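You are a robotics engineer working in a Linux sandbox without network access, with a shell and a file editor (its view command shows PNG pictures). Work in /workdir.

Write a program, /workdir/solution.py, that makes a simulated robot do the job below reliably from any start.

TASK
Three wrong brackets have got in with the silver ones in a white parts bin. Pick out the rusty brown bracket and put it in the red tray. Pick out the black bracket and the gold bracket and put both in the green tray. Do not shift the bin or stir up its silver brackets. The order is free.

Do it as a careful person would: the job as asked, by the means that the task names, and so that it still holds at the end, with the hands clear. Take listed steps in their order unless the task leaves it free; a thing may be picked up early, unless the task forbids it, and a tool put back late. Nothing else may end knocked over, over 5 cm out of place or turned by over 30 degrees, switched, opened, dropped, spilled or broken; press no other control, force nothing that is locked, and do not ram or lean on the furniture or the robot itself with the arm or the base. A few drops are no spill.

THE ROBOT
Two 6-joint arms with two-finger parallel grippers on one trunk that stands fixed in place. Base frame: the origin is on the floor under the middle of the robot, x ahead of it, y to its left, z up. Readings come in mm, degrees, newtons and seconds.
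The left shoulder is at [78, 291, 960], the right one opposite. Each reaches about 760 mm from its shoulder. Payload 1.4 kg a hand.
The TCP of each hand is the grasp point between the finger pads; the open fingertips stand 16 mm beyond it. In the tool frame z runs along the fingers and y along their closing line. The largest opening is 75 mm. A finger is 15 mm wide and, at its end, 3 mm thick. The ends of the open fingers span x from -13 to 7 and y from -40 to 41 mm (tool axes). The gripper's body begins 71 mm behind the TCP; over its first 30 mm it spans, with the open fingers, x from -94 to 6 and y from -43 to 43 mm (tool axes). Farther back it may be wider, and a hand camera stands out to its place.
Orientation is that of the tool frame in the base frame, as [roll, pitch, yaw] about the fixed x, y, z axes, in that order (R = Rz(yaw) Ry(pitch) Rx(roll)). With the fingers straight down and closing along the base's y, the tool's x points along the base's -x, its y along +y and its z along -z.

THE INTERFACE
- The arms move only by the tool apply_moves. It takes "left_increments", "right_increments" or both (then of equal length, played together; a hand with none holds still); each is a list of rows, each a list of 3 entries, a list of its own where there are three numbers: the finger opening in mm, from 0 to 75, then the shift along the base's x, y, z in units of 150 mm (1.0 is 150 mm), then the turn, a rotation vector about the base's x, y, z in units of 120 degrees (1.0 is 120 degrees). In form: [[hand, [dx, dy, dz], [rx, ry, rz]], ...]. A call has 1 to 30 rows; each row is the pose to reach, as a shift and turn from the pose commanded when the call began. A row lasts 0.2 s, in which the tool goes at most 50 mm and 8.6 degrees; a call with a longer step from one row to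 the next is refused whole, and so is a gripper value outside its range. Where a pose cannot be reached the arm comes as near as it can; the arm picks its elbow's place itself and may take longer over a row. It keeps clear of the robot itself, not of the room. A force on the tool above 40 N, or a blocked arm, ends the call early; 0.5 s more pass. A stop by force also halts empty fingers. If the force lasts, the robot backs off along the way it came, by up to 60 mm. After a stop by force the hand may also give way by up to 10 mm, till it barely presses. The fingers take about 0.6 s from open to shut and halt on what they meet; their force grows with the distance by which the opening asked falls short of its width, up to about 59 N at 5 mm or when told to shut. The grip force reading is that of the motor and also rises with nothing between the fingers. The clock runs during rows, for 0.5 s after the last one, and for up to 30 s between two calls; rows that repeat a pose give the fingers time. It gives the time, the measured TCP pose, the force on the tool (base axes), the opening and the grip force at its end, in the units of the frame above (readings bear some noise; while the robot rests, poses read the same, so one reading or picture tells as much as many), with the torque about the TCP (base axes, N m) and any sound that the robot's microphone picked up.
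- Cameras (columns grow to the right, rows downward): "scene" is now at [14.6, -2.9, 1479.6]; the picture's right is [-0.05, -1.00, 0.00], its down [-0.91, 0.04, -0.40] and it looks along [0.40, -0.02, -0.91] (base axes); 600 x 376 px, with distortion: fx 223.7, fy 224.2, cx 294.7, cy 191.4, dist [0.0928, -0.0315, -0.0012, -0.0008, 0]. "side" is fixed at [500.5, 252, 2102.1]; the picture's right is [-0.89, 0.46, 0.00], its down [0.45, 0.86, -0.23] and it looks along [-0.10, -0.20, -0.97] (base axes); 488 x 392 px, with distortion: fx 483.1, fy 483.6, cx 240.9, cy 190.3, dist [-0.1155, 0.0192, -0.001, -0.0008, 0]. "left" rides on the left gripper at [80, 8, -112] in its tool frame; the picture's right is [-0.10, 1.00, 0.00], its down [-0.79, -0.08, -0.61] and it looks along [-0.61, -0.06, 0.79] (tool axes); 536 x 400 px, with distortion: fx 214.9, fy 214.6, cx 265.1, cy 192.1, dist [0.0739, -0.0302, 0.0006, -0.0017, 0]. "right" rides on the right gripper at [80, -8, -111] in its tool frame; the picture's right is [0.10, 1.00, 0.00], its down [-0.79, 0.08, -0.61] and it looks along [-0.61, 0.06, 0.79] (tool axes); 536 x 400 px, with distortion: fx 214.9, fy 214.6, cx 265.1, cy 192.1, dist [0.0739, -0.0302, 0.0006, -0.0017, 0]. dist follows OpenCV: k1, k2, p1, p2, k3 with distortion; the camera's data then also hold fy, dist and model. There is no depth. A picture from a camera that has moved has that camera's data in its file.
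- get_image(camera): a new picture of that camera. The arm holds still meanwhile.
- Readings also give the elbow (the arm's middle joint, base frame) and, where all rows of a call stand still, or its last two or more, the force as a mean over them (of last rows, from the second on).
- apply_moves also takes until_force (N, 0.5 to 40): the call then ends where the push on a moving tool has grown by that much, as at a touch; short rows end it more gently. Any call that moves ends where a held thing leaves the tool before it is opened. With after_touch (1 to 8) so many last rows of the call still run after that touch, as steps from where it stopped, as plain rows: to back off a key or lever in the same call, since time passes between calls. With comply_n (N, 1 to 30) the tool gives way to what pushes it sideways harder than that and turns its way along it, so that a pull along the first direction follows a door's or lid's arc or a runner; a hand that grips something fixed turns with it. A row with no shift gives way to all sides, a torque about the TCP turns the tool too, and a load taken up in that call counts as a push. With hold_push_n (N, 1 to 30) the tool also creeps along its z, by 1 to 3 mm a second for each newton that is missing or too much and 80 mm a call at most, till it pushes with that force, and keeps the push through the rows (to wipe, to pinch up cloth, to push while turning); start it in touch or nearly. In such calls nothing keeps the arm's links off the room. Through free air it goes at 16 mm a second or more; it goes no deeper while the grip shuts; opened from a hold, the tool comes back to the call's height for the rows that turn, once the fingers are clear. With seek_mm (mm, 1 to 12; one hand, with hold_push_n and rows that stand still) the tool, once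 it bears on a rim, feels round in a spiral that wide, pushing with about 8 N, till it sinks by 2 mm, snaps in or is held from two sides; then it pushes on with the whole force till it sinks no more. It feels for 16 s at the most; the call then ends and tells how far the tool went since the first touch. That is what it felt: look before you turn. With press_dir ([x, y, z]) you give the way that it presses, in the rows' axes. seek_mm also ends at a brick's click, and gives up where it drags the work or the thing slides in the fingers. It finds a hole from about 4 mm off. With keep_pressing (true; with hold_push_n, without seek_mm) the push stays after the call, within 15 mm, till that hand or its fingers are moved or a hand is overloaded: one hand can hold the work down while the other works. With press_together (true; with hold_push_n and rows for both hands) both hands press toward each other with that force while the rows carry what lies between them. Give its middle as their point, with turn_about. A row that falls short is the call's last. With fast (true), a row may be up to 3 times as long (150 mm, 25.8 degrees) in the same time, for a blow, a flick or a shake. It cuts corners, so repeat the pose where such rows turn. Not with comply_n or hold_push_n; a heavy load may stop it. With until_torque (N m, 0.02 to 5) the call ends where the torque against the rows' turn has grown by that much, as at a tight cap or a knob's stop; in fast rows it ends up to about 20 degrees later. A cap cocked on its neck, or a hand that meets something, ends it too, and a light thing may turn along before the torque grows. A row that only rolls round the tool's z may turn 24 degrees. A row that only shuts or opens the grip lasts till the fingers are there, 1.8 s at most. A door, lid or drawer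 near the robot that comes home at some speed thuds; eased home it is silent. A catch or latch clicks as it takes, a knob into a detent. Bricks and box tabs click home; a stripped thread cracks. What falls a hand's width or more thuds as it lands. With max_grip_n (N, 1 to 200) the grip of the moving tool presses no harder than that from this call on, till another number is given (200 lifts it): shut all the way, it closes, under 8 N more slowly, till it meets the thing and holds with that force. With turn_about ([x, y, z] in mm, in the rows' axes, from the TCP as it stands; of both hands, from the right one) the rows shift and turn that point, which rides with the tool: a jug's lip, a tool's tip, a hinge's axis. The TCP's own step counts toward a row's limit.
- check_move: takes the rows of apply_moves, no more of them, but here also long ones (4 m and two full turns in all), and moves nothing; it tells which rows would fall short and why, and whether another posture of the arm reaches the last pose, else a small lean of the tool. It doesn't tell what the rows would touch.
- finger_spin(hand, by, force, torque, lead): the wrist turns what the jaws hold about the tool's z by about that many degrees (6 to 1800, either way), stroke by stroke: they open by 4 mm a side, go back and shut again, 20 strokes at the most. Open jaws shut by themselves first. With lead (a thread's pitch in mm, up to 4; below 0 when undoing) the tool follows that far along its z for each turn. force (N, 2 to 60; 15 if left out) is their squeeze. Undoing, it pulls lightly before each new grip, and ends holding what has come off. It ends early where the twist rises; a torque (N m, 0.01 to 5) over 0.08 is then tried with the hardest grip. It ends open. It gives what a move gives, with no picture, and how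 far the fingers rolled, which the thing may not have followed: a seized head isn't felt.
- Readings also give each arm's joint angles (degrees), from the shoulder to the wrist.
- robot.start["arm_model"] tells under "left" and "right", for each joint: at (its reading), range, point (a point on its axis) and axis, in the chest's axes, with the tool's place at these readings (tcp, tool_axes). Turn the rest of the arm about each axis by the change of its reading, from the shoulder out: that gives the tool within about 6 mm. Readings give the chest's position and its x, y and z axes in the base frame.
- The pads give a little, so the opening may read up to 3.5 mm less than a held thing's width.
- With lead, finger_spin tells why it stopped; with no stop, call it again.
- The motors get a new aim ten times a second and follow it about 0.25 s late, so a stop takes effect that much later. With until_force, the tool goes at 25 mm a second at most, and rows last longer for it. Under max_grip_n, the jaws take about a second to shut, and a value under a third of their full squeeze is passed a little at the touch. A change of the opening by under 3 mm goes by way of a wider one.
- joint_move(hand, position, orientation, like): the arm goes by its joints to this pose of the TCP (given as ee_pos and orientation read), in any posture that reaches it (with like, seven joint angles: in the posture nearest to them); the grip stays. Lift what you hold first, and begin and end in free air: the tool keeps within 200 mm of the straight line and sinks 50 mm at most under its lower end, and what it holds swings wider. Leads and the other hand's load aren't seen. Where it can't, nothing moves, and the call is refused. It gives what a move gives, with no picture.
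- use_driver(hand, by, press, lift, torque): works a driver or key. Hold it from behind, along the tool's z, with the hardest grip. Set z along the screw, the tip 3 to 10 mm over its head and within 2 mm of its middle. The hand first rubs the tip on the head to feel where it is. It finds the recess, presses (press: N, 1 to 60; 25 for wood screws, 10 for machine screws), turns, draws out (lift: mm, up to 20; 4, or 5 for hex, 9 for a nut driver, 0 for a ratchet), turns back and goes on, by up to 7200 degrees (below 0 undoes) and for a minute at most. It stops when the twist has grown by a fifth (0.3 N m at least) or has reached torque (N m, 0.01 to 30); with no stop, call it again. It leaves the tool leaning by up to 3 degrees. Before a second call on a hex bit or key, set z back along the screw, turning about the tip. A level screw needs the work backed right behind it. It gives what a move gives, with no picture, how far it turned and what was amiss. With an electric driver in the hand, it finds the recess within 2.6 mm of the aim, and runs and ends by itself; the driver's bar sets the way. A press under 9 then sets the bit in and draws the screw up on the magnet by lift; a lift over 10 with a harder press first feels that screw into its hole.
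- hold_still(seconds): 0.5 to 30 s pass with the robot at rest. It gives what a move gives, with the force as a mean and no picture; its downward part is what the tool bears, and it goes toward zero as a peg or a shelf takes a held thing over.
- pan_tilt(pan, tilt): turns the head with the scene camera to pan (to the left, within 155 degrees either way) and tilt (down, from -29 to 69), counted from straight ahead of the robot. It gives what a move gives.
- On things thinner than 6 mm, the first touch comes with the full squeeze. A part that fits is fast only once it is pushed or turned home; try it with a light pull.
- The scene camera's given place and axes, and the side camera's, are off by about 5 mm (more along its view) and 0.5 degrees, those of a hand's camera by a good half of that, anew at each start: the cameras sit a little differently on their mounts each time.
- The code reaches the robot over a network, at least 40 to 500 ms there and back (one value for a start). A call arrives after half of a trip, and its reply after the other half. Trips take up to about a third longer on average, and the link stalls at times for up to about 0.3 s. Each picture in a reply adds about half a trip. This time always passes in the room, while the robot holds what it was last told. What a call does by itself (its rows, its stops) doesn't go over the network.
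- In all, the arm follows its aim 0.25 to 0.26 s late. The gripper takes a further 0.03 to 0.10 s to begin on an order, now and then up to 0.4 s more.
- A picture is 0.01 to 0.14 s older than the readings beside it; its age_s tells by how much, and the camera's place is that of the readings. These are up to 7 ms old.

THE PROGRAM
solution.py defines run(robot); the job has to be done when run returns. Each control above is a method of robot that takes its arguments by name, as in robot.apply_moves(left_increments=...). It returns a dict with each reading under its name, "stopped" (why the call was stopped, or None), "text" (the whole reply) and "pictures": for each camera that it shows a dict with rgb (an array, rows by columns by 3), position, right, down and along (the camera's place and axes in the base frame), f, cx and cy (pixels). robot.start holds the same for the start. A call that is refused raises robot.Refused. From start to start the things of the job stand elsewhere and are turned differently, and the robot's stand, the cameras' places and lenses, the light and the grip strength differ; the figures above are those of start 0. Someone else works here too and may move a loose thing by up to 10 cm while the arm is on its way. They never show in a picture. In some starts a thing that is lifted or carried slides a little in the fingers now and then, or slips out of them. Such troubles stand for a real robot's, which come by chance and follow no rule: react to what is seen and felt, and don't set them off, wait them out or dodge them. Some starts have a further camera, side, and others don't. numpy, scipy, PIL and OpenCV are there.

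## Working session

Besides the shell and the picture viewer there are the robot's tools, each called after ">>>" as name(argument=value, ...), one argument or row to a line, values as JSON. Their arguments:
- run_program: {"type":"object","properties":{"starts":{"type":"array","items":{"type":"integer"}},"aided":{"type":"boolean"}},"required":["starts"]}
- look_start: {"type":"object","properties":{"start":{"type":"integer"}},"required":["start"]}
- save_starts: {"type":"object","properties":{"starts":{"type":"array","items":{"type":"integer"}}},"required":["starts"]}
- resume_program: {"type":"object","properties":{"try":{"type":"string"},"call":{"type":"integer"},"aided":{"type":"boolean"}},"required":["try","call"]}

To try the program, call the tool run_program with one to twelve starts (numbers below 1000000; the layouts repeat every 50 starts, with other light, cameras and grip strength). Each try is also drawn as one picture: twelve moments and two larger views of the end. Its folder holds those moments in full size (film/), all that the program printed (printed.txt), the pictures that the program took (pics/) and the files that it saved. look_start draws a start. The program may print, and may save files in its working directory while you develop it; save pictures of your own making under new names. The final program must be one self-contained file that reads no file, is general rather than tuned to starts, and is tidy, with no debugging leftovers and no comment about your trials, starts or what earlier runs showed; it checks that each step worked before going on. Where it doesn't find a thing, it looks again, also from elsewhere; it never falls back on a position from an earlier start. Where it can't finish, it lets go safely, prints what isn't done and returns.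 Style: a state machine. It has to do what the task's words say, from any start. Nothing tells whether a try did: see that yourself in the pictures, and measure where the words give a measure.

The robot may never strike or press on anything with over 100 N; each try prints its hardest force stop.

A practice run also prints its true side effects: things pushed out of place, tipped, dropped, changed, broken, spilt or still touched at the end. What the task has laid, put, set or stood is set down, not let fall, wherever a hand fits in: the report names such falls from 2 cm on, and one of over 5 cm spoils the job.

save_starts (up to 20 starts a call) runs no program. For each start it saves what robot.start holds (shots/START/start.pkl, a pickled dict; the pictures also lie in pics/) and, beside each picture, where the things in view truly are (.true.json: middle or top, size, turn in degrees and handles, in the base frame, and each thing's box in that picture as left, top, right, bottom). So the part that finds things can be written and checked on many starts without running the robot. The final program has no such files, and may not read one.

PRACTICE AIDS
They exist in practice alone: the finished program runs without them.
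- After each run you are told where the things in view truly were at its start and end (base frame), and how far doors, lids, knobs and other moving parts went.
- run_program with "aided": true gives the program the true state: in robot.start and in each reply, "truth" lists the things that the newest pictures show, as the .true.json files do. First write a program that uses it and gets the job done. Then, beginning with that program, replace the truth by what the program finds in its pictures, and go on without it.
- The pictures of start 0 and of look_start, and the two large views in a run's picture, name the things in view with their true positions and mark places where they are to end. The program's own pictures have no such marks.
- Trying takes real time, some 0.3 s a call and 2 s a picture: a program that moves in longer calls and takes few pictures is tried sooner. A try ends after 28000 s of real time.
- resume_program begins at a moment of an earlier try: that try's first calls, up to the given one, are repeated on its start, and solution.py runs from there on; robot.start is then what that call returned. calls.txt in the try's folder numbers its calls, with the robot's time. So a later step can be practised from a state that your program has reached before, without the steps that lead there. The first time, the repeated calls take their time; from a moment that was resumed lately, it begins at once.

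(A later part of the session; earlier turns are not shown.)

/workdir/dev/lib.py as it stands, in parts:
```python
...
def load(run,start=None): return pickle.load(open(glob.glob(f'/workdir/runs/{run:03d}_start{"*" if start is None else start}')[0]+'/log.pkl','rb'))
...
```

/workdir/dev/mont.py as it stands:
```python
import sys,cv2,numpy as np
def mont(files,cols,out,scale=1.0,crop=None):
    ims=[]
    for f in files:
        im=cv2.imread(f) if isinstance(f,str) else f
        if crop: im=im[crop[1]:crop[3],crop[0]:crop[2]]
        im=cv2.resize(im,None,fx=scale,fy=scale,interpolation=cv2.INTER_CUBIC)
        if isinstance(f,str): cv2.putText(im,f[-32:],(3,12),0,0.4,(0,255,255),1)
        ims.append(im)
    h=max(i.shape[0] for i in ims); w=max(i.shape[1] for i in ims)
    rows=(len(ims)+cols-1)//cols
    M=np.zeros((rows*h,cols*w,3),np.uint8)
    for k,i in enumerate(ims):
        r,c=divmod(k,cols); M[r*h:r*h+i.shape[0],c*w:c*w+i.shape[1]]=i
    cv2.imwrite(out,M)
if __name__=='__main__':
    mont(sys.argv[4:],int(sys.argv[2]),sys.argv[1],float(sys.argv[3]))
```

View /workdir/view/a.png

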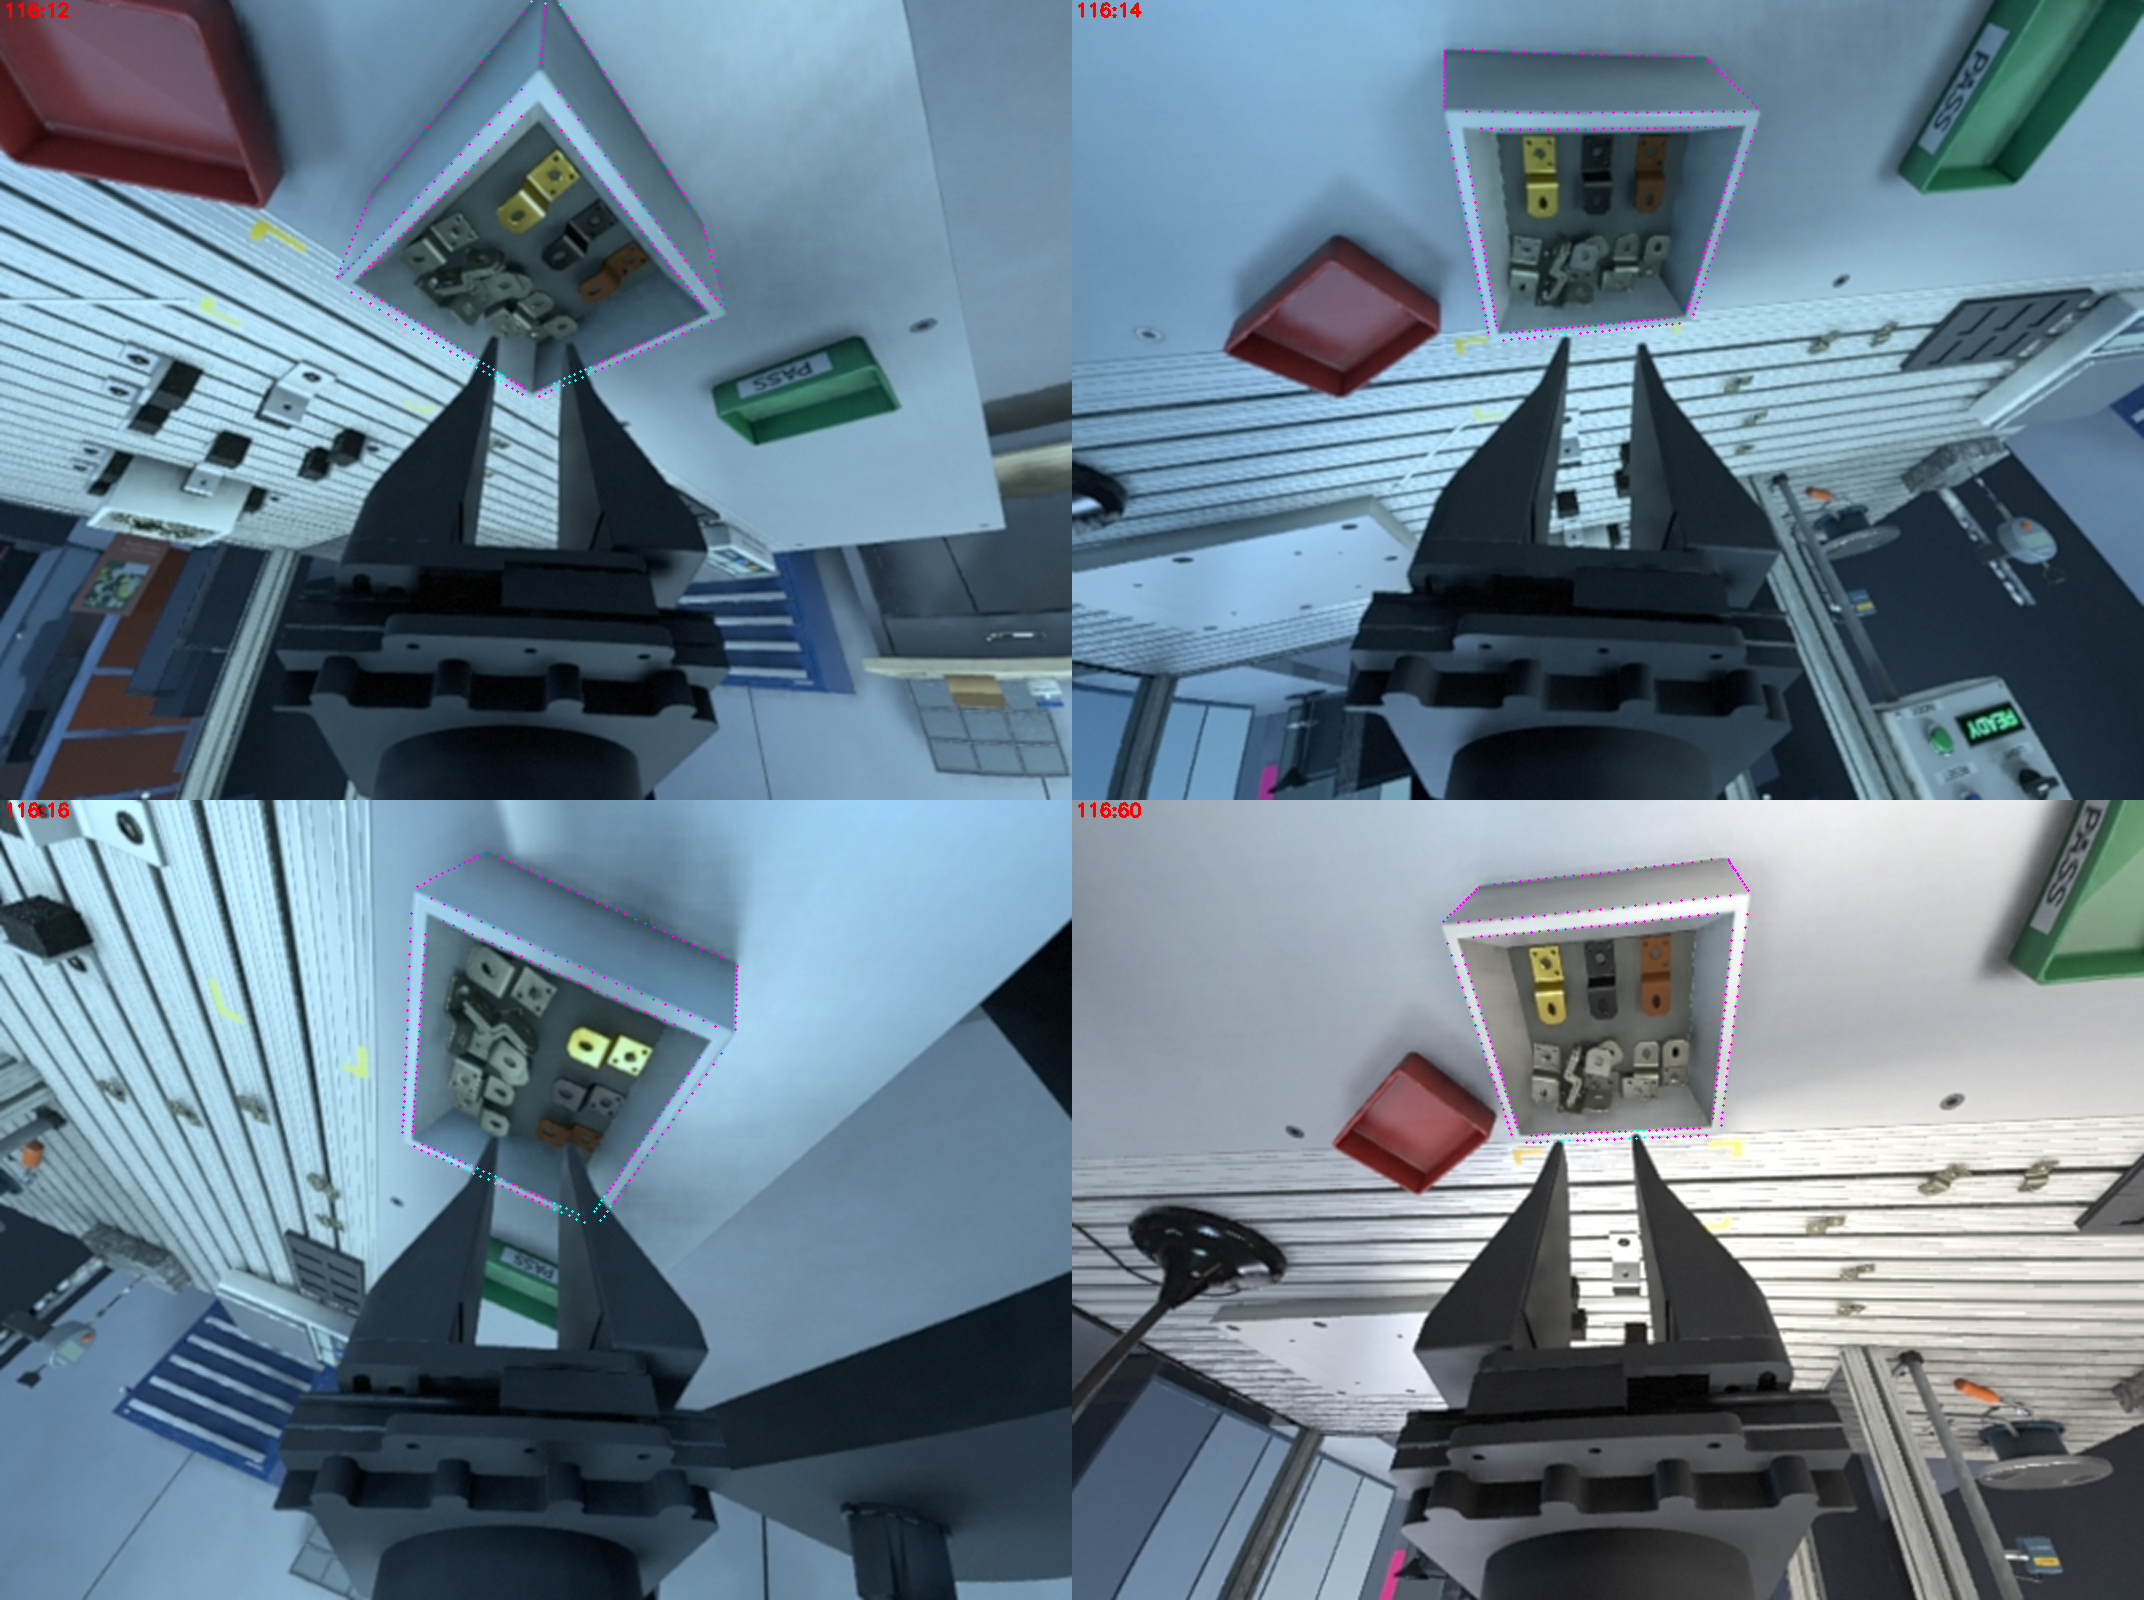

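```bash
cd /workdir && export OMP_NUM_THREADS=1 OPENBLAS_NUM_THREADS=1; ls shots | wc -l; ls shots | sort -n | tr '\n' ' '; echo; ls runs | wc -l; cat > dev/cast.py <<'EOF'
from lib import *
from PIL import Image
rows=[]
seen=set()
for d in sorted(glob.glob('/workdir/shots/*'))+sorted(glob.glob('/workdir/runs/*_start*')):
    st=int(d.split('start')[-1]) if 'runs' in d else int(d.split('/')[-1])
    if st in seen: continue
    fs={c:(glob.glob(f'{d}/pics/000_{c}.png') or [None])[0] for c in ('scene','left','right')}
    if None in fs.values(): continue
    seen.add(st)
    for c,f in fs.items():
        im=np.asarray(Image.open(f).convert('RGB'),float); g=im.mean(2); m=(g>60)&(im.max(2)<250)
        l=np.log(im[m]+6); rows.append((st,c,np.median(l[:,0]-l[:,1]),np.median(l[:,2]-l[:,1]),np.median(g)))
print(len(seen),'starts')
for c in ('scene','left','right'):
    a=np.array([r[2:] for r in rows if r[1]==c]); print(c,'pct 0,5,25,50,75,95,100'); print(np.percentile(a,[0,5,25,50,75,95,100],axis=0).T)
rows.sort(key=lambda r:r[2]-r[3])
for r in rows[:10]+rows[-10:]: print(r[0],r[1],np.array(r[2:]))
EOF
cd dev && python cast.py
```

```text
60
0 1 2 3 4 5 6 7 8 9 10 11 12 13 14 15 16 17 18 19 20 21 22 23 24 25 26 27 28 29 30 31 32 33 34 35 36 37 38 39 40 41 42 43 44 45 46 47 48 49 50 51 52 53 54 55 56 57 58 59 
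124
108 starts
scene pct 0,5,25,50,75,95,100
[[ -0.20  -0.08  -0.06  -0.03  -0.01   0.01   0.04]
 [ -0.03  -0.01   0.02   0.05   0.07   0.10   0.13]
 [ 66.00  80.12  85.33  92.83  99.75 115.28 127.00]]
left pct 0,5,25,50,75,95,100
[[ -0.09  -0.07  -0.04  -0.02  -0.01   0.02   0.06]
 [ -0.06  -0.02   0.01   0.03   0.05   0.09   0.11]
 [ 53.33  67.57  80.33  86.00  93.42 103.88 117.33]]
right pct 0,5,25,50,75,95,100
[[ -0.32  -0.09  -0.06  -0.04  -0.02   0.01   0.04]
 [ -0.06   0.00   0.03   0.04   0.07   0.10   0.21]
 [ 57.67  65.23  73.33  84.67  93.50 107.42 131.33]]
116 right [-0.32  0.21 75.33]
27 scene [-0.20  0.13 88.00]
128 right [-0.10  0.11 78.33]
1 right [-0.12  0.09 70.33]
16 scene [-0.11  0.10 84.67]
99 right [-0.09  0.11 90.67]
92 scene [-0.10  0.09 88.67]
119 right [-0.11  0.08 99.33]
107 right [-0.09  0.10 65.00]
2 scene [-0.07  0.12 87.67]
91 left [ 0.01 -0.03 76.33]
106 right [ 0.04  0.00 76.67]
96 left [ 0.03 -0.02 87.00]
25 left [ 0.02 -0.04 86.33]
110 left [  0.05  -0.01 100.67]
39 left [ 0.01 -0.05 81.67]
106 left [ 0.04 -0.03 62.33]
110 scene [ 0.04 -0.03 77.33]
97 left [ 0.06 -0.01 83.67]
37 left [ 0.06 -0.06 99.67]
```

>>> save_starts(
  starts=[200,201,202,203,204,205,206,207,208,209,210,211,212,213,214,215,216,217,218,219],
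)

```text
shots/200: start.pkl, pics/000_scene.true.json, pics/000_right.true.json, pics/000_left.true.json, pics/000_side.true.json
shots/201: start.pkl, pics/000_scene.true.json, pics/000_right.true.json, pics/000_left.true.json, pics/000_side.true.json
shots/202: start.pkl, pics/000_scene.true.json, pics/000_right.true.json, pics/000_left.true.json, pics/000_side.true.json
shots/203: start.pkl, pics/000_scene.true.json, pics/000_right.true.json, pics/000_left.true.json, pics/000_side.true.json
shots/204: start.pkl, pics/000_scene.true.json, pics/000_right.true.json, pics/000_left.true.json, pics/000_side.true.json
shots/205: start.pkl, pics/000_scene.true.json, pics/000_right.true.json, pics/000_left.true.json, pics/000_side.true.json
shots/206: start.pkl, pics/000_scene.true.json, pics/000_right.true.json, pics/000_left.true.json, pics/000_side.true.json
shots/207: start.pkl, pics/000_scene.true.json, pics/000_right.true.json, pics/000_left.true.json, pics/000_side.true.json
shots/208: start.pkl, pics/000_scene.true.json, pics/000_right.true.json, pics/000_left.true.json, pics/000_side.true.json
shots/209: start.pkl, pics/000_scene.true.json, pics/000_right.true.json, pics/000_left.true.json, pics/000_side.true.json
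shots/210: start.pkl, pics/000_scene.true.json, pics/000_right.true.json, pics/000_left.true.json, pics/000_side.true.json
shots/211: start.pkl, pics/000_scene.true.json, pics/000_right.true.json, pics/000_left.true.json, pics/000_side.true.json
shots/212: start.pkl, pics/000_scene.true.json, pics/000_right.true.json, pics/000_left.true.json, pics/000_side.true.json
shots/213: start.pkl, pics/000_scene.true.json, pics/000_right.true.json, pics/000_left.true.json, pics/000_side.true.json
shots/214: start.pkl, pics/000_scene.true.json, pics/000_right.true.json, pics/000_left.true.json, pics/000_side.true.json
shots/215: start.pkl, pics/000_scene.true.json, pics/000_right.true.json, pics/000_left.true.json, pics/000_side.true.json
shots/216: start.pkl, pics/000_scene.true.json, pics/000_right.true.json, pics/000_left.true.json, pics/000_side.true.json
shots/217: start.pkl, pics/000_scene.true.json, pics/000_right.true.json, pics/000_left.true.json, pics/000_side.true.json
shots/218: start.pkl, pics/000_scene.true.json, pics/000_right.true.json, pics/000_left.true.json, pics/000_side.true.json
shots/219: start.pkl, pics/000_scene.true.json, pics/000_right.true.json, pics/000_left.true.json, pics/000_side.true.json
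```

>>> save_starts(
  starts=[220,221,222,223,224,225,226,227,228,229,230,231,232,233,234,235,236,237,238,239],
)

```text
shots/220: start.pkl, pics/000_scene.true.json, pics/000_right.true.json, pics/000_left.true.json, pics/000_side.true.json
shots/221: start.pkl, pics/000_scene.true.json, pics/000_right.true.json, pics/000_left.true.json, pics/000_side.true.json
shots/222: start.pkl, pics/000_scene.true.json, pics/000_right.true.json, pics/000_left.true.json, pics/000_side.true.json
shots/223: start.pkl, pics/000_scene.true.json, pics/000_right.true.json, pics/000_left.true.json, pics/000_side.true.json
shots/224: start.pkl, pics/000_scene.true.json, pics/000_right.true.json, pics/000_left.true.json, pics/000_side.true.json
shots/225: start.pkl, pics/000_scene.true.json, pics/000_right.true.json, pics/000_left.true.json, pics/000_side.true.json
shots/226: start.pkl, pics/000_scene.true.json, pics/000_right.true.json, pics/000_left.true.json, pics/000_side.true.json
shots/227: start.pkl, pics/000_scene.true.json, pics/000_right.true.json, pics/000_left.true.json, pics/000_side.true.json
shots/228: start.pkl, pics/000_scene.true.json, pics/000_right.true.json, pics/000_left.true.json, pics/000_side.true.json
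shots/229: start.pkl, pics/000_scene.true.json, pics/000_right.true.json, pics/000_left.true.json, pics/000_side.true.json
shots/230: start.pkl, pics/000_scene.true.json, pics/000_right.true.json, pics/000_left.true.json, pics/000_side.true.json
shots/231: start.pkl, pics/000_scene.true.json, pics/000_right.true.json, pics/000_left.true.json, pics/000_side.true.json
shots/232: start.pkl, pics/000_scene.true.json, pics/000_right.true.json, pics/000_left.true.json, pics/000_side.true.json
shots/233: start.pkl, pics/000_scene.true.json, pics/000_right.true.json, pics/000_left.true.json, pics/000_side.true.json
shots/234: start.pkl, pics/000_scene.true.json, pics/000_right.true.json, pics/000_left.true.json, pics/000_side.true.json
shots/235: start.pkl, pics/000_scene.true.json, pics/000_right.true.json, pics/000_left.true.json, pics/000_side.true.json
shots/236: start.pkl, pics/000_scene.true.json, pics/000_right.true.json, pics/000_left.true.json, pics/000_side.true.json
shots/237: start.pkl, pics/000_scene.true.json, pics/000_right.true.json, pics/000_left.true.json, pics/000_side.true.json
shots/238: start.pkl, pics/000_scene.true.json, pics/000_right.true.json, pics/000_left.true.json, pics/000_side.true.json
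shots/239: start.pkl, pics/000_scene.true.json, pics/000_right.true.json, pics/000_left.true.json, pics/000_side.true.json
```

```bash
df -h /workdir | tail -1; du -sh /workdir/shots /workdir/runs
```

```text
/dev/vda        252G  7.0G   75G   9% /
355M	/workdir/shots
4.7G	/workdir/runs
```

```bash
cd /workdir/dev && export OMP_NUM_THREADS=1 OPENBLAS_NUM_THREADS=1; cat > cast.py <<'EOF'
from lib import *
from PIL import Image
rows=[]; files={}
seen=set()
for d in sorted(glob.glob('/workdir/shots/*'))+sorted(glob.glob('/workdir/runs/*_start*')):
    st=int(d.split('start')[-1]) if 'runs' in d else int(d.split('/')[-1])
    if st in seen: continue
    seen.add(st)
    for c in ('scene','left','right','side'):
        f=f'{d}/pics/000_{c}.png'
        if not os.path.exists(f): continue
        files[st,c]=f
        im=np.asarray(Image.open(f).convert('RGB'),np.float32); g=im.mean(2); m=(g>60)&(im.max(2)<250)
        l=np.log(im[m]+6); hp=g-cv2.GaussianBlur(g,(0,0),1); mp=cv2.GaussianBlur(g,(0,0),1)-cv2.GaussianBlur(g,(0,0),2.5)
        rows.append((st,c,np.median(l[:,0]-l[:,1]),np.median(l[:,2]-l[:,1]),np.median(g),np.percentile(g,90),(im.max(2)>=250).mean()*100,np.percentile(np.abs(hp),30),np.percentile(np.abs(hp),99)/np.percentile(np.abs(mp),99), np.percentile(g,2)))
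print(len(seen),'starts')
names='r-g b-g median p90 sat% noise sharp black'.split()
for c in ('scene','left','right','side'):
    R=[r for r in rows if r[1]==c]; a=np.array([r[2:] for r in R]); print(c,len(R))
    for k,n in enumerate(names):
        o=np.argsort(a[:,k]); print(f'  {n:7}',np.percentile(a[:,k],[5,50,95]),'low',[(R[i][0],round(float(a[i,k]),2)) for i in o[:3]],'high',[(R[i][0],round(float(a[i,k]),2)) for i in o[-3:]])
pickle.dump(files,open('files.pkl','wb'))
EOF
python cast.py
```

```text
148 starts
scene 148
  r-g     [-0.08 -0.03  0.01] low [(27, -0.2), (16, -0.11), (209, -0.1)] high [(42, 0.03), (110, 0.04), (44, 0.04)]
  b-g     [-0.01  0.04  0.10] low [(110, -0.03), (37, -0.03), (32, -0.03)] high [(2, 0.12), (27, 0.13), (202, 0.15)]
  median  [ 80.00  91.67 115.28] low [(46, 66.0), (229, 75.67), (110, 77.33)] high [(53, 122.0), (79, 125.33), (100, 127.0)]
  p90     [165.13 186.83 214.12] low [(128, 155.67), (39, 157.0), (38, 157.67)] high [(58, 222.0), (9, 225.0), (75, 240.0)]
  sat%    [0.00 1.46 6.73] low [(0, 0.0), (214, 0.0), (230, 0.0)] high [(11, 7.97), (9, 7.99), (75, 10.35)]
  noise   [0.35 0.40 0.45] low [(46, 0.34), (98, 0.34), (229, 0.34)] high [(1, 0.46), (14, 0.47), (117, 0.47)]
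  sharp   [0.93 1.23 1.51] low [(107, 0.9), (46, 0.91), (4, 0.91)] high [(203, 1.57), (239, 1.58), (139, 1.59)]
  black   [14.33 18.33 23.88] low [(46, 12.33), (78, 12.67), (93, 13.33)] high [(75, 25.0), (83, 25.0), (79, 25.67)]
left 148
  r-g     [-0.07 -0.02  0.03] low [(227, -0.09), (221, -0.09), (114, -0.09)] high [(110, 0.05), (97, 0.06), (37, 0.06)]
  b-g     [-0.02  0.03  0.09] low [(37, -0.06), (212, -0.06), (39, -0.05)] high [(105, 0.1), (221, 0.1), (16, 0.11)]
  median  [ 67.33  85.50 103.88] low [(10, 53.33), (218, 59.67), (75, 62.33)] high [(109, 110.33), (11, 117.33), (233, 130.33)]
  p90     [153.47 181.17 211.32] low [(10, 131.33), (1, 139.67), (92, 140.33)] high [(228, 237.67), (233, 247.33), (11, 252.33)]
  sat%    [0.00 0.44 3.06] low [(1, 0.0), (10, 0.0), (207, 0.0)] high [(228, 9.45), (233, 10.3), (11, 12.43)]
  noise   [0.34 0.38 0.43] low [(39, 0.32), (207, 0.33), (10, 0.33)] high [(3, 0.45), (30, 0.45), (228, 0.46)]
  sharp   [0.57 0.83 1.19] low [(41, 0.52), (217, 0.53), (114, 0.54)] high [(24, 1.23), (38, 1.23), (22, 1.24)]
  black   [ 8.12 13.50 18.55] low [(10, 5.0), (218, 7.0), (205, 7.67)] high [(113, 19.33), (11, 23.67), (225, 24.33)]
right 148
  r-g     [-0.09 -0.04  0.01] low [(116, -0.32), (1, -0.12), (119, -0.11)] high [(2, 0.01), (106, 0.04), (215, 0.1)]
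  b-g     [0.00 0.04 0.10] low [(30, -0.06), (215, -0.03), (31, -0.02)] high [(128, 0.11), (221, 0.12), (116, 0.21)]
  median  [ 65.67  86.00 112.22] low [(114, 57.67), (95, 61.33), (147, 62.33)] high [(88, 131.33), (238, 140.33), (210, 203.0)]
  p90     [141.68 164.67 195.98] low [(28, 125.0), (71, 128.67), (35, 129.67)] high [(110, 206.67), (238, 214.0), (210, 255.0)]
  sat%    [0.00 0.08 1.65] low [(11, 0.0), (15, 0.0), (14, 0.0)] high [(79, 2.3), (238, 2.37), (210, 41.43)]
  noise   [0.35 0.38 0.44] low [(128, 0.3), (228, 0.3), (28, 0.31)] high [(224, 0.46), (203, 0.47), (210, 0.55)]
  sharp   [0.60 0.86 1.24] low [(39, 0.55), (96, 0.56), (53, 0.56)] high [(81, 1.27), (17, 1.28), (203, 1.31)]
  black   [ 6.00 11.33 17.00] low [(71, 4.0), (95, 4.67), (111, 4.67)] high [(37, 17.67), (88, 17.67), (210, 39.0)]
side 148
  r-g     [-0.07 -0.02  0.03] low [(77, -0.1), (58, -0.09), (79, -0.09)] high [(200, 0.04), (23, 0.04), (239, 0.06)]
  b-g     [-0.03  0.02  0.09] low [(215, -0.06), (43, -0.05), (6, -0.04)] high [(235, 0.1), (18, 0.11), (76, 0.15)]
  median  [ 77.25  99.33 117.55] low [(9, 61.33), (37, 63.33), (98, 65.67)] high [(31, 124.33), (3, 129.0), (2, 134.33)]
  p90     [182.27 210.17 237.10] low [(9, 135.67), (98, 157.67), (28, 168.33)] high [(103, 245.0), (2, 251.33), (238, 254.67)]
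  sat%    [0.00 0.60 7.60] low [(1, 0.0), (10, 0.0), (15, 0.0)] high [(103, 11.02), (2, 14.99), (238, 16.63)]
  noise   [0.36 0.41 0.51] low [(128, 0.32), (117, 0.33), (97, 0.34)] high [(55, 0.54), (81, 0.55), (48, 0.55)]
  sharp   [0.61 0.85 1.36] low [(24, 0.57), (16, 0.57), (25, 0.59)] high [(231, 1.5), (28, 1.53), (104, 1.67)]
  black   [ 9.33 15.00 21.55] low [(9, 6.0), (201, 6.67), (59, 7.33)] high [(228, 24.33), (239, 28.33), (237, 28.67)]
```

```bash
cd /workdir/dev && export OMP_NUM_THREADS=1 OPENBLAS_NUM_THREADS=1; python - <<'EOF'
from lib import *
F=pickle.load(open('files.pkl','rb'))
ims=[]
for k in [(210,'right'),(210,'left'),(215,'right'),(233,'left'),(11,'left'),(10,'left'),(27,'scene'),(116,'right'),(238,'side')]:
    im=cv2.resize(cv2.imread(F[k]),(536,400)); cv2.putText(im,str(k),(3,16),0,.6,(0,0,255),2); ims.append(im)
mont(ims,3,'/workdir/view/a.png',1.0)
EOF
```

```text
(no output)
```

View /workdir/view/a.png

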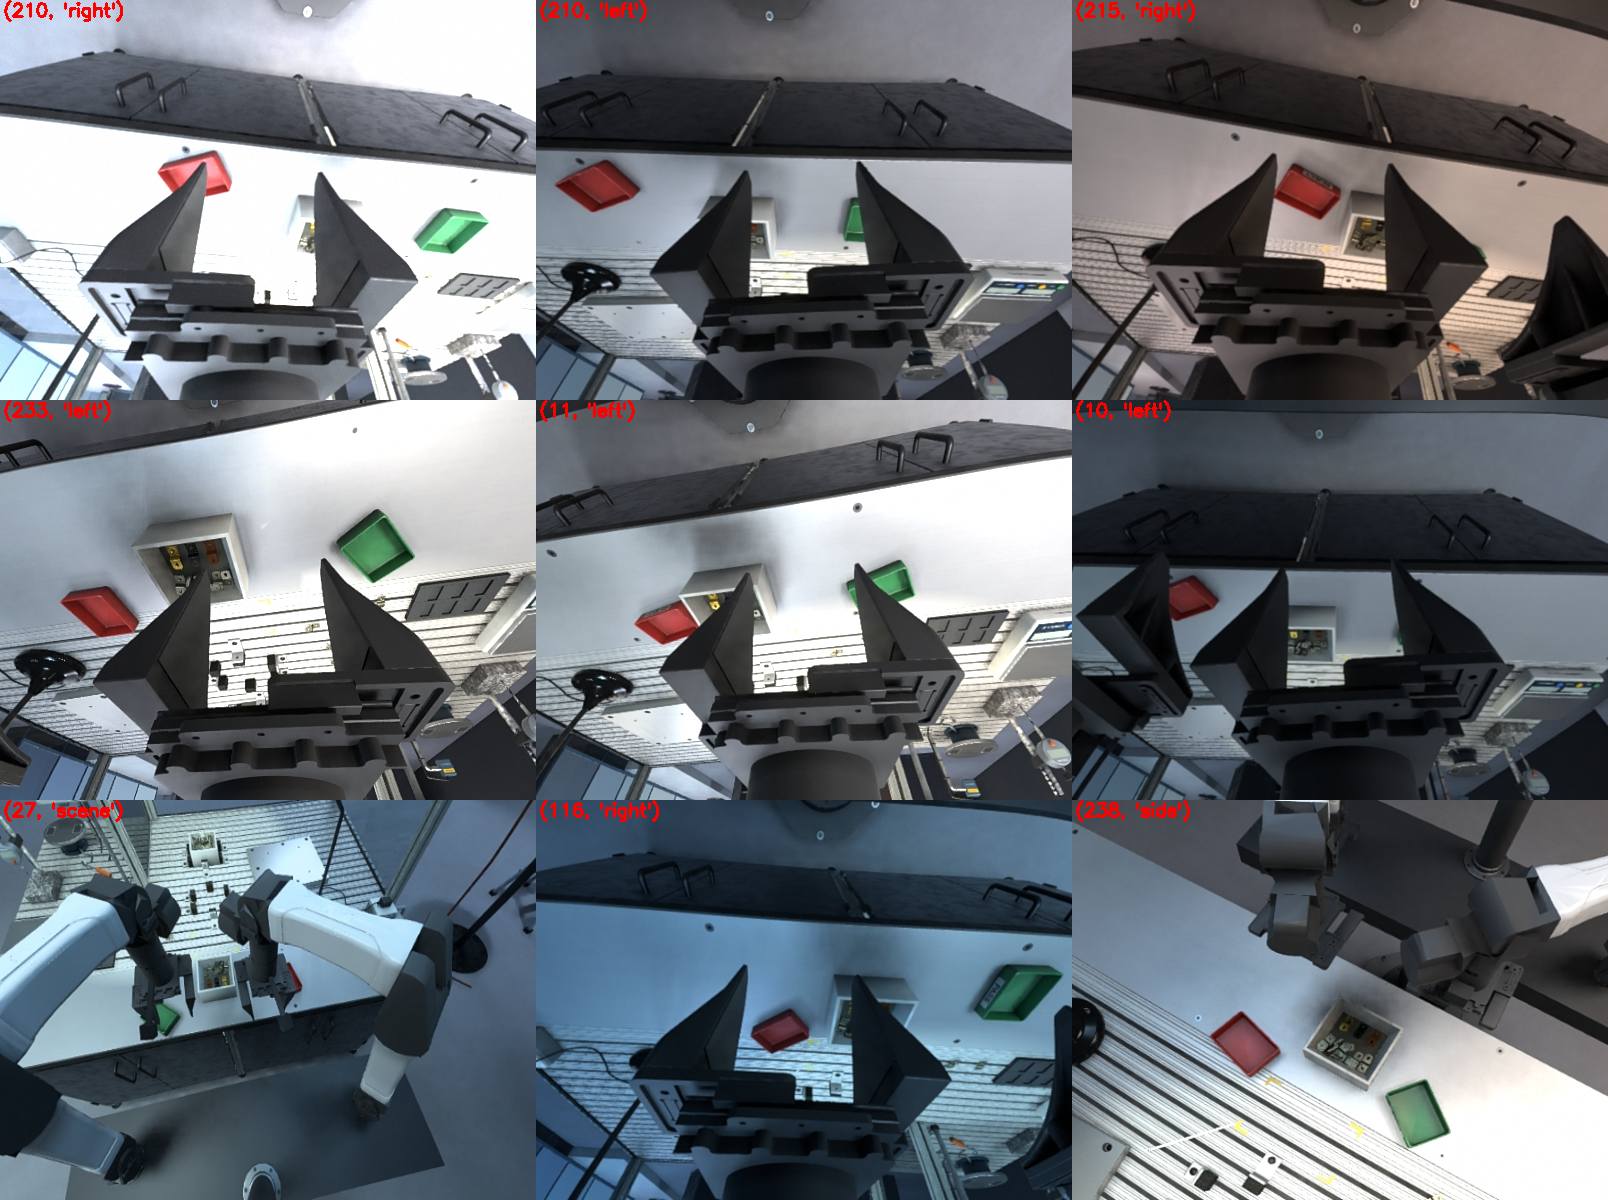

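>>> run_program(
  starts=[210,215,233],
  aided=true,
)

```text
start 210: the program ran to its end; ended at 153 s after 43 calls; force stops 0; side effects: none; picture: runs/028_start210/film.png
truly, at the start (base frame, mm): black bracket middle [526.0, 20.0, 824.0], turned 0.0 degrees; pass tray middle [536.0, 272.0, 794.0], turned 178.0 degrees; yellow zinc bracket middle [526.0, -7.0, 824.0], turned 0.0 degrees; rusty bracket middle [526.0, 47.0, 824.0], turned 0.0 degrees; reject tray middle [466.0, -232.0, 794.0], turned 113.0 degrees; steel bracket middle [574.0, -19.0, 826.0], turned -13.0 degrees; steel bracket middle [573.0, -2.0, 829.0], turned 153.0 degrees; steel bracket middle [572.0, 1.0, 829.0], turned 153.0 degrees; white parts bin middle [550.0, 20.0, 813.0], turned -90.0 degrees; steel bracket middle [575.0, 12.0, 827.0], turned 165.0 degrees; steel bracket middle [574.0, 57.0, 824.0], turned -179.0 degrees; steel bracket middle [578.0, 41.0, 824.0], turned 177.0 degrees; steel bracket middle [592.0, 3.0, 831.0], turned 85.0 degrees; steel bracket middle [585.0, 26.0, 826.0], turned -93.0 degrees
truly, at the end (base frame, mm): black bracket middle [526.0, 20.0, 824.0], turned 0.0 degrees; pass tray middle [536.0, 272.0, 794.0], turned 178.0 degrees; yellow zinc bracket middle [526.0, -7.0, 824.0], turned 0.0 degrees; rusty bracket middle [526.0, 47.0, 824.0], turned 0.0 degrees; reject tray middle [466.0, -232.0, 794.0], turned 113.0 degrees; steel bracket middle [574.0, -19.0, 826.0], turned -13.0 degrees; steel bracket middle [572.0, 1.0, 829.0], turned 153.0 degrees; white parts bin middle [550.0, 20.0, 813.0], turned -90.0 degrees; steel bracket middle [567.0, 12.0, 824.0], turned 117.0 degrees; steel bracket middle [575.0,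 12.0, 827.0], turned 165.0 degrees; steel bracket middle [592.0, 3.0, 831.0], turned 85.0 degrees; steel bracket middle [585.0, 26.0, 826.0], turned -93.0 degrees; steel bracket middle [578.0, 41.0, 824.0], turned 177.0 degrees
!! 34 None
!! 35 None
!! 36 None
!! 37 None
!! 38 None
!! 39 None
!! 41 None
!! 42 None
Not done: the rusty bracket was not seen in the red tray.
Not done: the gold bracket was not seen in the green tray.
Not done: the black bracket was not seen in the green tray.
44 calls; {'survey': 3, 'back_off': 7}

start 215: the program ran to its end; ended at 309 s after 136 calls; force stops 0; side effects: near bracket was pushed out of place; near bracket was pushed out of place; near bracket was pushed out of place; picture: runs/028_start215/film.png
truly, at the start (base frame, mm): black bracket middle [476.0, 70.0, 824.0], turned 0.0 degrees; pass tray middle [563.0, 270.0, 794.0], turned 68.0 degrees; yellow zinc bracket middle [476.0, 43.0, 824.0], turned 0.0 degrees; rusty bracket middle [476.0, 97.0, 824.0], turned 0.0 degrees; reject tray middle [453.0, -74.0, 794.0], turned -115.0 degrees; steel bracket middle [524.0, 107.0, 824.0], turned -179.0 degrees; white parts bin middle [500.0, 70.0, 813.0], turned -90.0 degrees; steel bracket middle [528.0, 91.0, 824.0], turned 177.0 degrees; steel bracket middle [517.0, 62.0, 824.0], turned 117.0 degrees; steel bracket middle [525.0, 62.0, 827.0], turned 165.0 degrees; steel bracket middle [522.0, 51.0, 829.0], turned 153.0 degrees; steel bracket middle [524.0, 31.0, 826.0], turned -13.0 degrees; steel bracket middle [523.0, 48.0, 829.0], turned 153.0 degrees; steel bracket middle [535.0, 76.0, 826.0], turned -93.0 degrees; steel bracket middle [542.0, 53.0, 831.0], turned 85.0 degrees
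truly, at the end (base frame, mm): black bracket middle [496.0, 74.0, 825.0], turned -5.0 degrees; pass tray middle [563.0, 270.0, 794.0], turned 68.0 degrees; yellow zinc bracket middle [574.0, 288.0, 789.0], turned -17.0 degrees; rusty bracket middle [456.0, -77.0, 788.0], turned -45.0 degrees; reject tray middle [453.0, -74.0, 794.0], turned -115.0 degrees; steel bracket middle [536.0, 119.0, 827.0], turned 157.0 degrees; steel bracket middle [542.0, 104.0, 825.0], turned -173.0 degrees; white parts bin middle [518.0, 79.0, 813.0], turned -83.0 degrees; steel bracket middle [551.0, 94.0, 826.0], turned -85.0 degrees; steel bracket middle [527.0, 66.0, 824.0], turned 95.0 degrees; steel bracket middle [528.0, 60.0, 829.0], turned 156.0 degrees; steel bracket middle [539.0, 70.0, 826.0], turned 152.0 degrees; steel bracket middle [529.0, 58.0, 829.0], turned 156.0 degrees; steel bracket middle [555.0, 72.0, 826.0], turned 90.0 degrees; steel bracket middle [671.0, 390.0, 783.0], turned 8.0 degrees; steel bracket middle [671.0, 323.0, 784.0], turned -26.0 degrees
Not done: the black bracket was not seen in the green tray.
137 calls; {'survey': 1, 'approach': 10, 'grasp': 9, 'deliver': 2}

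start 233: the program ran to its end; ended at 200 s after 81 calls; force stops 0; side effects: none; picture: runs/028_start233/film.png
truly, at the start (base frame, mm): black bracket middle [376.0, 20.0, 824.0], turned 0.0 degrees; pass tray middle [431.0, 298.0, 794.0], turned 38.0 degrees; yellow zinc bracket middle [376.0, -7.0, 824.0], turned 0.0 degrees; rusty bracket middle [376.0, 47.0, 824.0], turned 0.0 degrees; reject tray middle [489.0, -203.0, 794.0], turned 1.0 degrees; steel bracket middle [424.0, 57.0, 824.0], turned -179.0 degrees; steel bracket middle [428.0, 41.0, 824.0], turned 177.0 degrees; steel bracket middle [424.0, -19.0, 826.0], turned -13.0 degrees; steel bracket middle [417.0, 12.0, 824.0], turned 117.0 degrees; steel bracket middle [435.0, 26.0, 826.0], turned -93.0 degrees; steel bracket middle [425.0, 12.0, 827.0], turned 165.0 degrees; steel bracket middle [423.0, -2.0, 829.0], turned 153.0 degrees; white parts bin middle [400.0, 20.0, 813.0], turned -90.0 degrees; steel bracket middle [422.0, 1.0, 829.0], turned 153.0 degrees; steel bracket middle [442.0, 3.0, 831.0], turned 85.0 degrees; steel bracket middle [571.0, 274.0, 784.0], turned -26.0 degrees
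truly, at the end (base frame, mm): black bracket middle [413.0, 283.0, 788.0], turned -69.0 degrees; pass tray middle [431.0, 298.0, 794.0], turned 38.0 degrees; yellow zinc bracket middle [449.0, 311.0, 788.0], turned -43.0 degrees; rusty bracket middle [490.0, -205.0, 788.0], turned 12.0 degrees; reject tray middle [489.0, -203.0, 794.0], turned 1.0 degrees; steel bracket middle [424.0, 57.0, 824.0], turned -179.0 degrees; steel bracket middle [571.0, 340.0, 783.0], turned 8.0 degrees; steel bracket middle [571.0, 274.0, 784.0], turned -26.0 degrees; steel bracket middle [428.0, 41.0, 824.0], turned 177.0 degrees; steel bracket middle [424.0, -19.0, 826.0], turned -13.0 degrees; steel bracket middle [423.0, -2.0, 829.0], turned 153.0 degrees; steel bracket middle [435.0, 26.0, 826.0], turned -93.0 degrees; steel bracket middle [422.0, 1.0, 829.0], turned 153.0 degrees; white parts bin middle [400.0, 20.0, 813.0], turned -90.0 degrees; pocket tray middle [582.0, 480.0, 784.0], turned -90.0 degrees; steel bracket middle [417.0, 12.0, 824.0], turned 118.0 degrees
truly, parts that move: lamp button slides from 0 (shut) to 2 (open) mm: -0 at the start, -0 to -0 on the way, -0 at the end
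82 calls; {'survey': 1, 'approach': 3, 'grasp': 3, 'deliver': 3}
```

```bash
cd /workdir && grep -v " move " runs/028_start215/trace.txt | cut -c1-210 | sed -n 58,135p
```

```text
[61 t=123.7] locate black left w=23.5
    62 bin q=0.26 moved [-9.4 -4.2 -0.1] offset [ 0.0  1.3  0.7  1.8 -0.4 -0.3] tool [477.0  86.0 912.0]
      black in bin: [(535, 0.53, [-28.0, 5.8, -21.5], 0, 1.0), (570, 0.57, [-29.5, 5.8, -21.5], 0, 1.0)]
[63 t=128.5] approach black left w=23.5
[64 t=135.5] confirm black left w=23.5
    64 bin NOT MEASURED
[65 t=135.5] choose black left w=23.5
[66 t=139.2] scout black left w=23.5
[67 t=141.2] locate black left w=23.5
    69 bin q=0.87 moved [13.2  3.5  0.4] offset [ 0.0  0.2  0.1  3.2  0.2 -0.4] tool [479.5  74.2 929.7]
      black in bin: [(704, 0.85, [-22.8, -1.0, -21.5], -176, 1.0), (648, 0.79, [-21.2, -1.0, -21.9], 6, 0.9)]
[70 t=145.6] approach black left w=23.5
[71 t=152.6] confirm black left w=23.5
    71 bin q=0.77 moved [-2.0 -1.4 -0.1] offset [ 0.0  0.2  0.1  3.6  0.1 -0.5] tool [472.4  64.9 839.5]
      black in bin: [(942, 0.76, [-10.0, -4.8, -21.5], -16, 1.0), (936, 0.73, [-8.5, -5.5, -21.5], -20, 1.0)]
[72 t=152.6] grasp black left w=23.5
    73 bin q=0.78 moved [ 1.3 -0.5  0.0] offset [ 0.0  0.1  0.1  3.6  0.2 -0.6] tool [477.5  62.1 839.7]
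    steer bin 11.0 False [ 18.5  -4.0 -10.6  -1.1  -3.8  -0.5]
[74 t=156.2] choose black left w=23.5
[75 t=158.9] scout black left w=23.4
[76 t=160.6] locate black left w=23.4
    78 bin q=0.82 moved [7.3 1.3 1.4] offset [ 0.0  0.2  0.1  3.6  0.4 -0.6] tool [477.6  83.1 920.6]
      black in bin: [(671, 0.86, [-22.8, -2.5, -21.5], 166, 1.0), (620, 0.79, [-20.5, -3.2, -21.9], -12, 0.9)]
[79 t=165.9] approach black left w=23.4
[80 t=173.1] confirm black left w=23.4
    80 bin q=0.76 moved [-2.6 -3.3 -0.3] offset [ 0.0  0.2  0.1  3.7  0.0 -0.5] tool [478.9  62.9 839.6]
      black in bin: [(907, 0.75, [-12.2, -3.2, -21.9], 176, 0.9), (913, 0.68, [-9.2, -4.0, -21.5], -4, 1.0), (733, 0.47, [0.5, -6.2, -21.5], -40, 1.0)]
[81 t=173.1] grasp black left w=23.4
    82 bin q=0.76 moved [ 0.8 -0.3 -0.0] offset [ 0.0  0.1  0.1  3.7  0.1 -0.6] tool [482.1  60.4 839.3]
    steer bin 11.0 False [ 17.5  -3.0 -11.0  -1.2  -3.6  -0.3]
[83 t=176.9] choose black left w=23.9
[84 t=179.4] scout black left w=23.6
[85 t=181.2] locate black left w=23.6
    87 bin q=0.82 moved [3.3 2.9 0.4] offset [ 0.0  0.2  0.1  3.4  0.3 -0.7] tool [484.8  79.5 922.0]
      black in bin: [(704, 0.89, [-22.8, -2.5, -21.5], 166, 1.0), (639, 0.8, [-20.5, -3.2, -21.5], 166, 1.0)]
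[88 t=186.2] approach black left w=23.6
[89 t=192.9] confirm black left w=23.6
    89 bin q=0.79 moved [-2.3 -2.4 -0.4] offset [ 0.0  0.2  0.1  3.6  0.1 -0.6] tool [480.9  62.0 842.4]
      black in bin: [(800, 0.67, [-11.5, -6.2, -21.5], -16, 1.0), (808, 0.66, [-11.5, -6.2, -21.5], -18, 1.0), (499, 0.29, [-2.5, -11.5, -21.9], 134, 0.9)]
[90 t=192.9] grasp black left w=23.6
    91 bin q=0.76 moved [ 0.1 -0.4  0.0] offset [ 0.0  0.2  0.1  3.6  0.2 -0.7] tool [486.3  58.6 839.5]
    steer bin 11.0 False [ 20.5  -5.0 -10.8  -1.6  -4.0  -0.4]
[92 t=196.5] choose black left w=23.6
[93 t=199.0] scout black left w=23.6
[94 t=200.7] locate black left w=23.6
    96 bin q=0.82 moved [5.3 2.0 1.2] offset [ 0.0  0.2  0.1  3.6  0.4 -0.7] tool [484.2  79.9 925.1]
      black in bin: [(693, 0.88, [-22.8, -2.5, -21.5], 166, 1.0), (631, 0.8, [-20.5, -3.2, -21.9], -12, 0.9)]
[97 t=205.7] approach black left w=23.6
[98 t=212.3] confirm black left w=23.6
    98 bin q=0.78 moved [-1.5 -3.2 -0.2] offset [ 0.0  0.1  0.1  3.7  0.1 -0.6] tool [484.5  61.8 843.0]
      black in bin: [(647, 0.51, [-13.0, -5.5, -21.5], -14, 1.0), (376, 0.29, [-4.8, -3.2, -21.5], 10, 1.0)]
[99 t=212.3] grasp black left w=23.6
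    100 bin q=0.76 moved [-0.4 -1.4 -0.0] offset [ 0.0  0.1  0.1  3.7  0.0 -0.6] tool [487.1  58.5 839.4]
    steer bin 11.0 False [ 17.8  -2.0 -11.0  -1.2  -3.2  -0.3]
[101 t=215.8] choose black left w=23.6
[102 t=218.4] scout black left w=23.6
[103 t=220.2] locate black left w=23.6
    105 bin q=0.81 moved [3.3 3.5 0.7] offset [ 0.0  0.2  0.1  3.6  0.3 -0.7] tool [487.3  78.2 922.0]
      black in bin: [(699, 0.89, [-22.8, -2.5, -21.5], 166, 1.0), (620, 0.78, [-20.5, -3.2, -21.9], -12, 0.9)]
[106 t=225.7] approach black left w=23.6
[107 t=234.1] confirm black left w=23.6
    107 bin q=0.78 moved [-1.8 -2.9 -0.3] offset [ 0.0  0.2  0.1  3.7  0.1 -0.7] tool [487.0  59.7 843.6]
      black in bin: [(795, 0.68, [-13.0, -5.5, -21.5], -14, 1.0), (801, 0.67, [-13.0, -5.5, -21.5], -14, 1.0), (438, 0.22, [-2.5, -13.0, -21.9], 126, 0.9)]
[108 t=234.1] grasp black left w=23.6
    109 bin q=0.78 moved [ 0.9 -0.7 -0.0] offset [ 0.0  0.2  0.1  3.6  0.2 -0.7] tool [494.3  55.2 839.5]
    steer bin 11.0 False [ 22.7  -5.0 -10.8  -1.7  -4.6  -0.3]
[110 t=237.9] choose black left w=23.6
[111 t=240.4] scout black left w=23.6
[112 t=242.1] locate black left w=23.6
    114 bin q=0.82 moved [4.9 1.3 1.2] offset [ 0.0  0.2  0.1  3.7  0.3 -0.7] tool [488.7  76.3 923.9]
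      black in bin: [(705, 0.89, [-22.8, -2.5, -21.5], 166, 1.0), (660, 0.83, [-21.2, -3.2, -21.9], -12, 0.9)]
[115 t=247.2] approach black left w=23.6
[116 t=252.5] confirm black left w=23.6
    116 bin q=0.77 moved [-1.3 -3.0 -0.3] offset [ 0.0  0.1  0.1  3.7  0.1 -0.7] tool [490.5  56.9 845.3]
      black in bin: [(701, 0.61, [-13.8, -4.8, -21.5], -10, 1.0), (702, 0.6, [-13.8, -4.8, -21.5], -10, 1.0), (325, 0.15, [-1.8, -14.5, -21.9], 126, 0.9)]
[117 t=252.5] grasp black left w=23.6
    118 bin q=0.79 moved [ 0.0 -1.1  0.0] offset [ 0.0  0.1  0.1  3.6  0.2 -0.7] tool [495.8  52.7 839.6]
    steer bin 11.0 False [ 20.5  -4.3 -10.8  -1.6  -4.0  -0.4]
```

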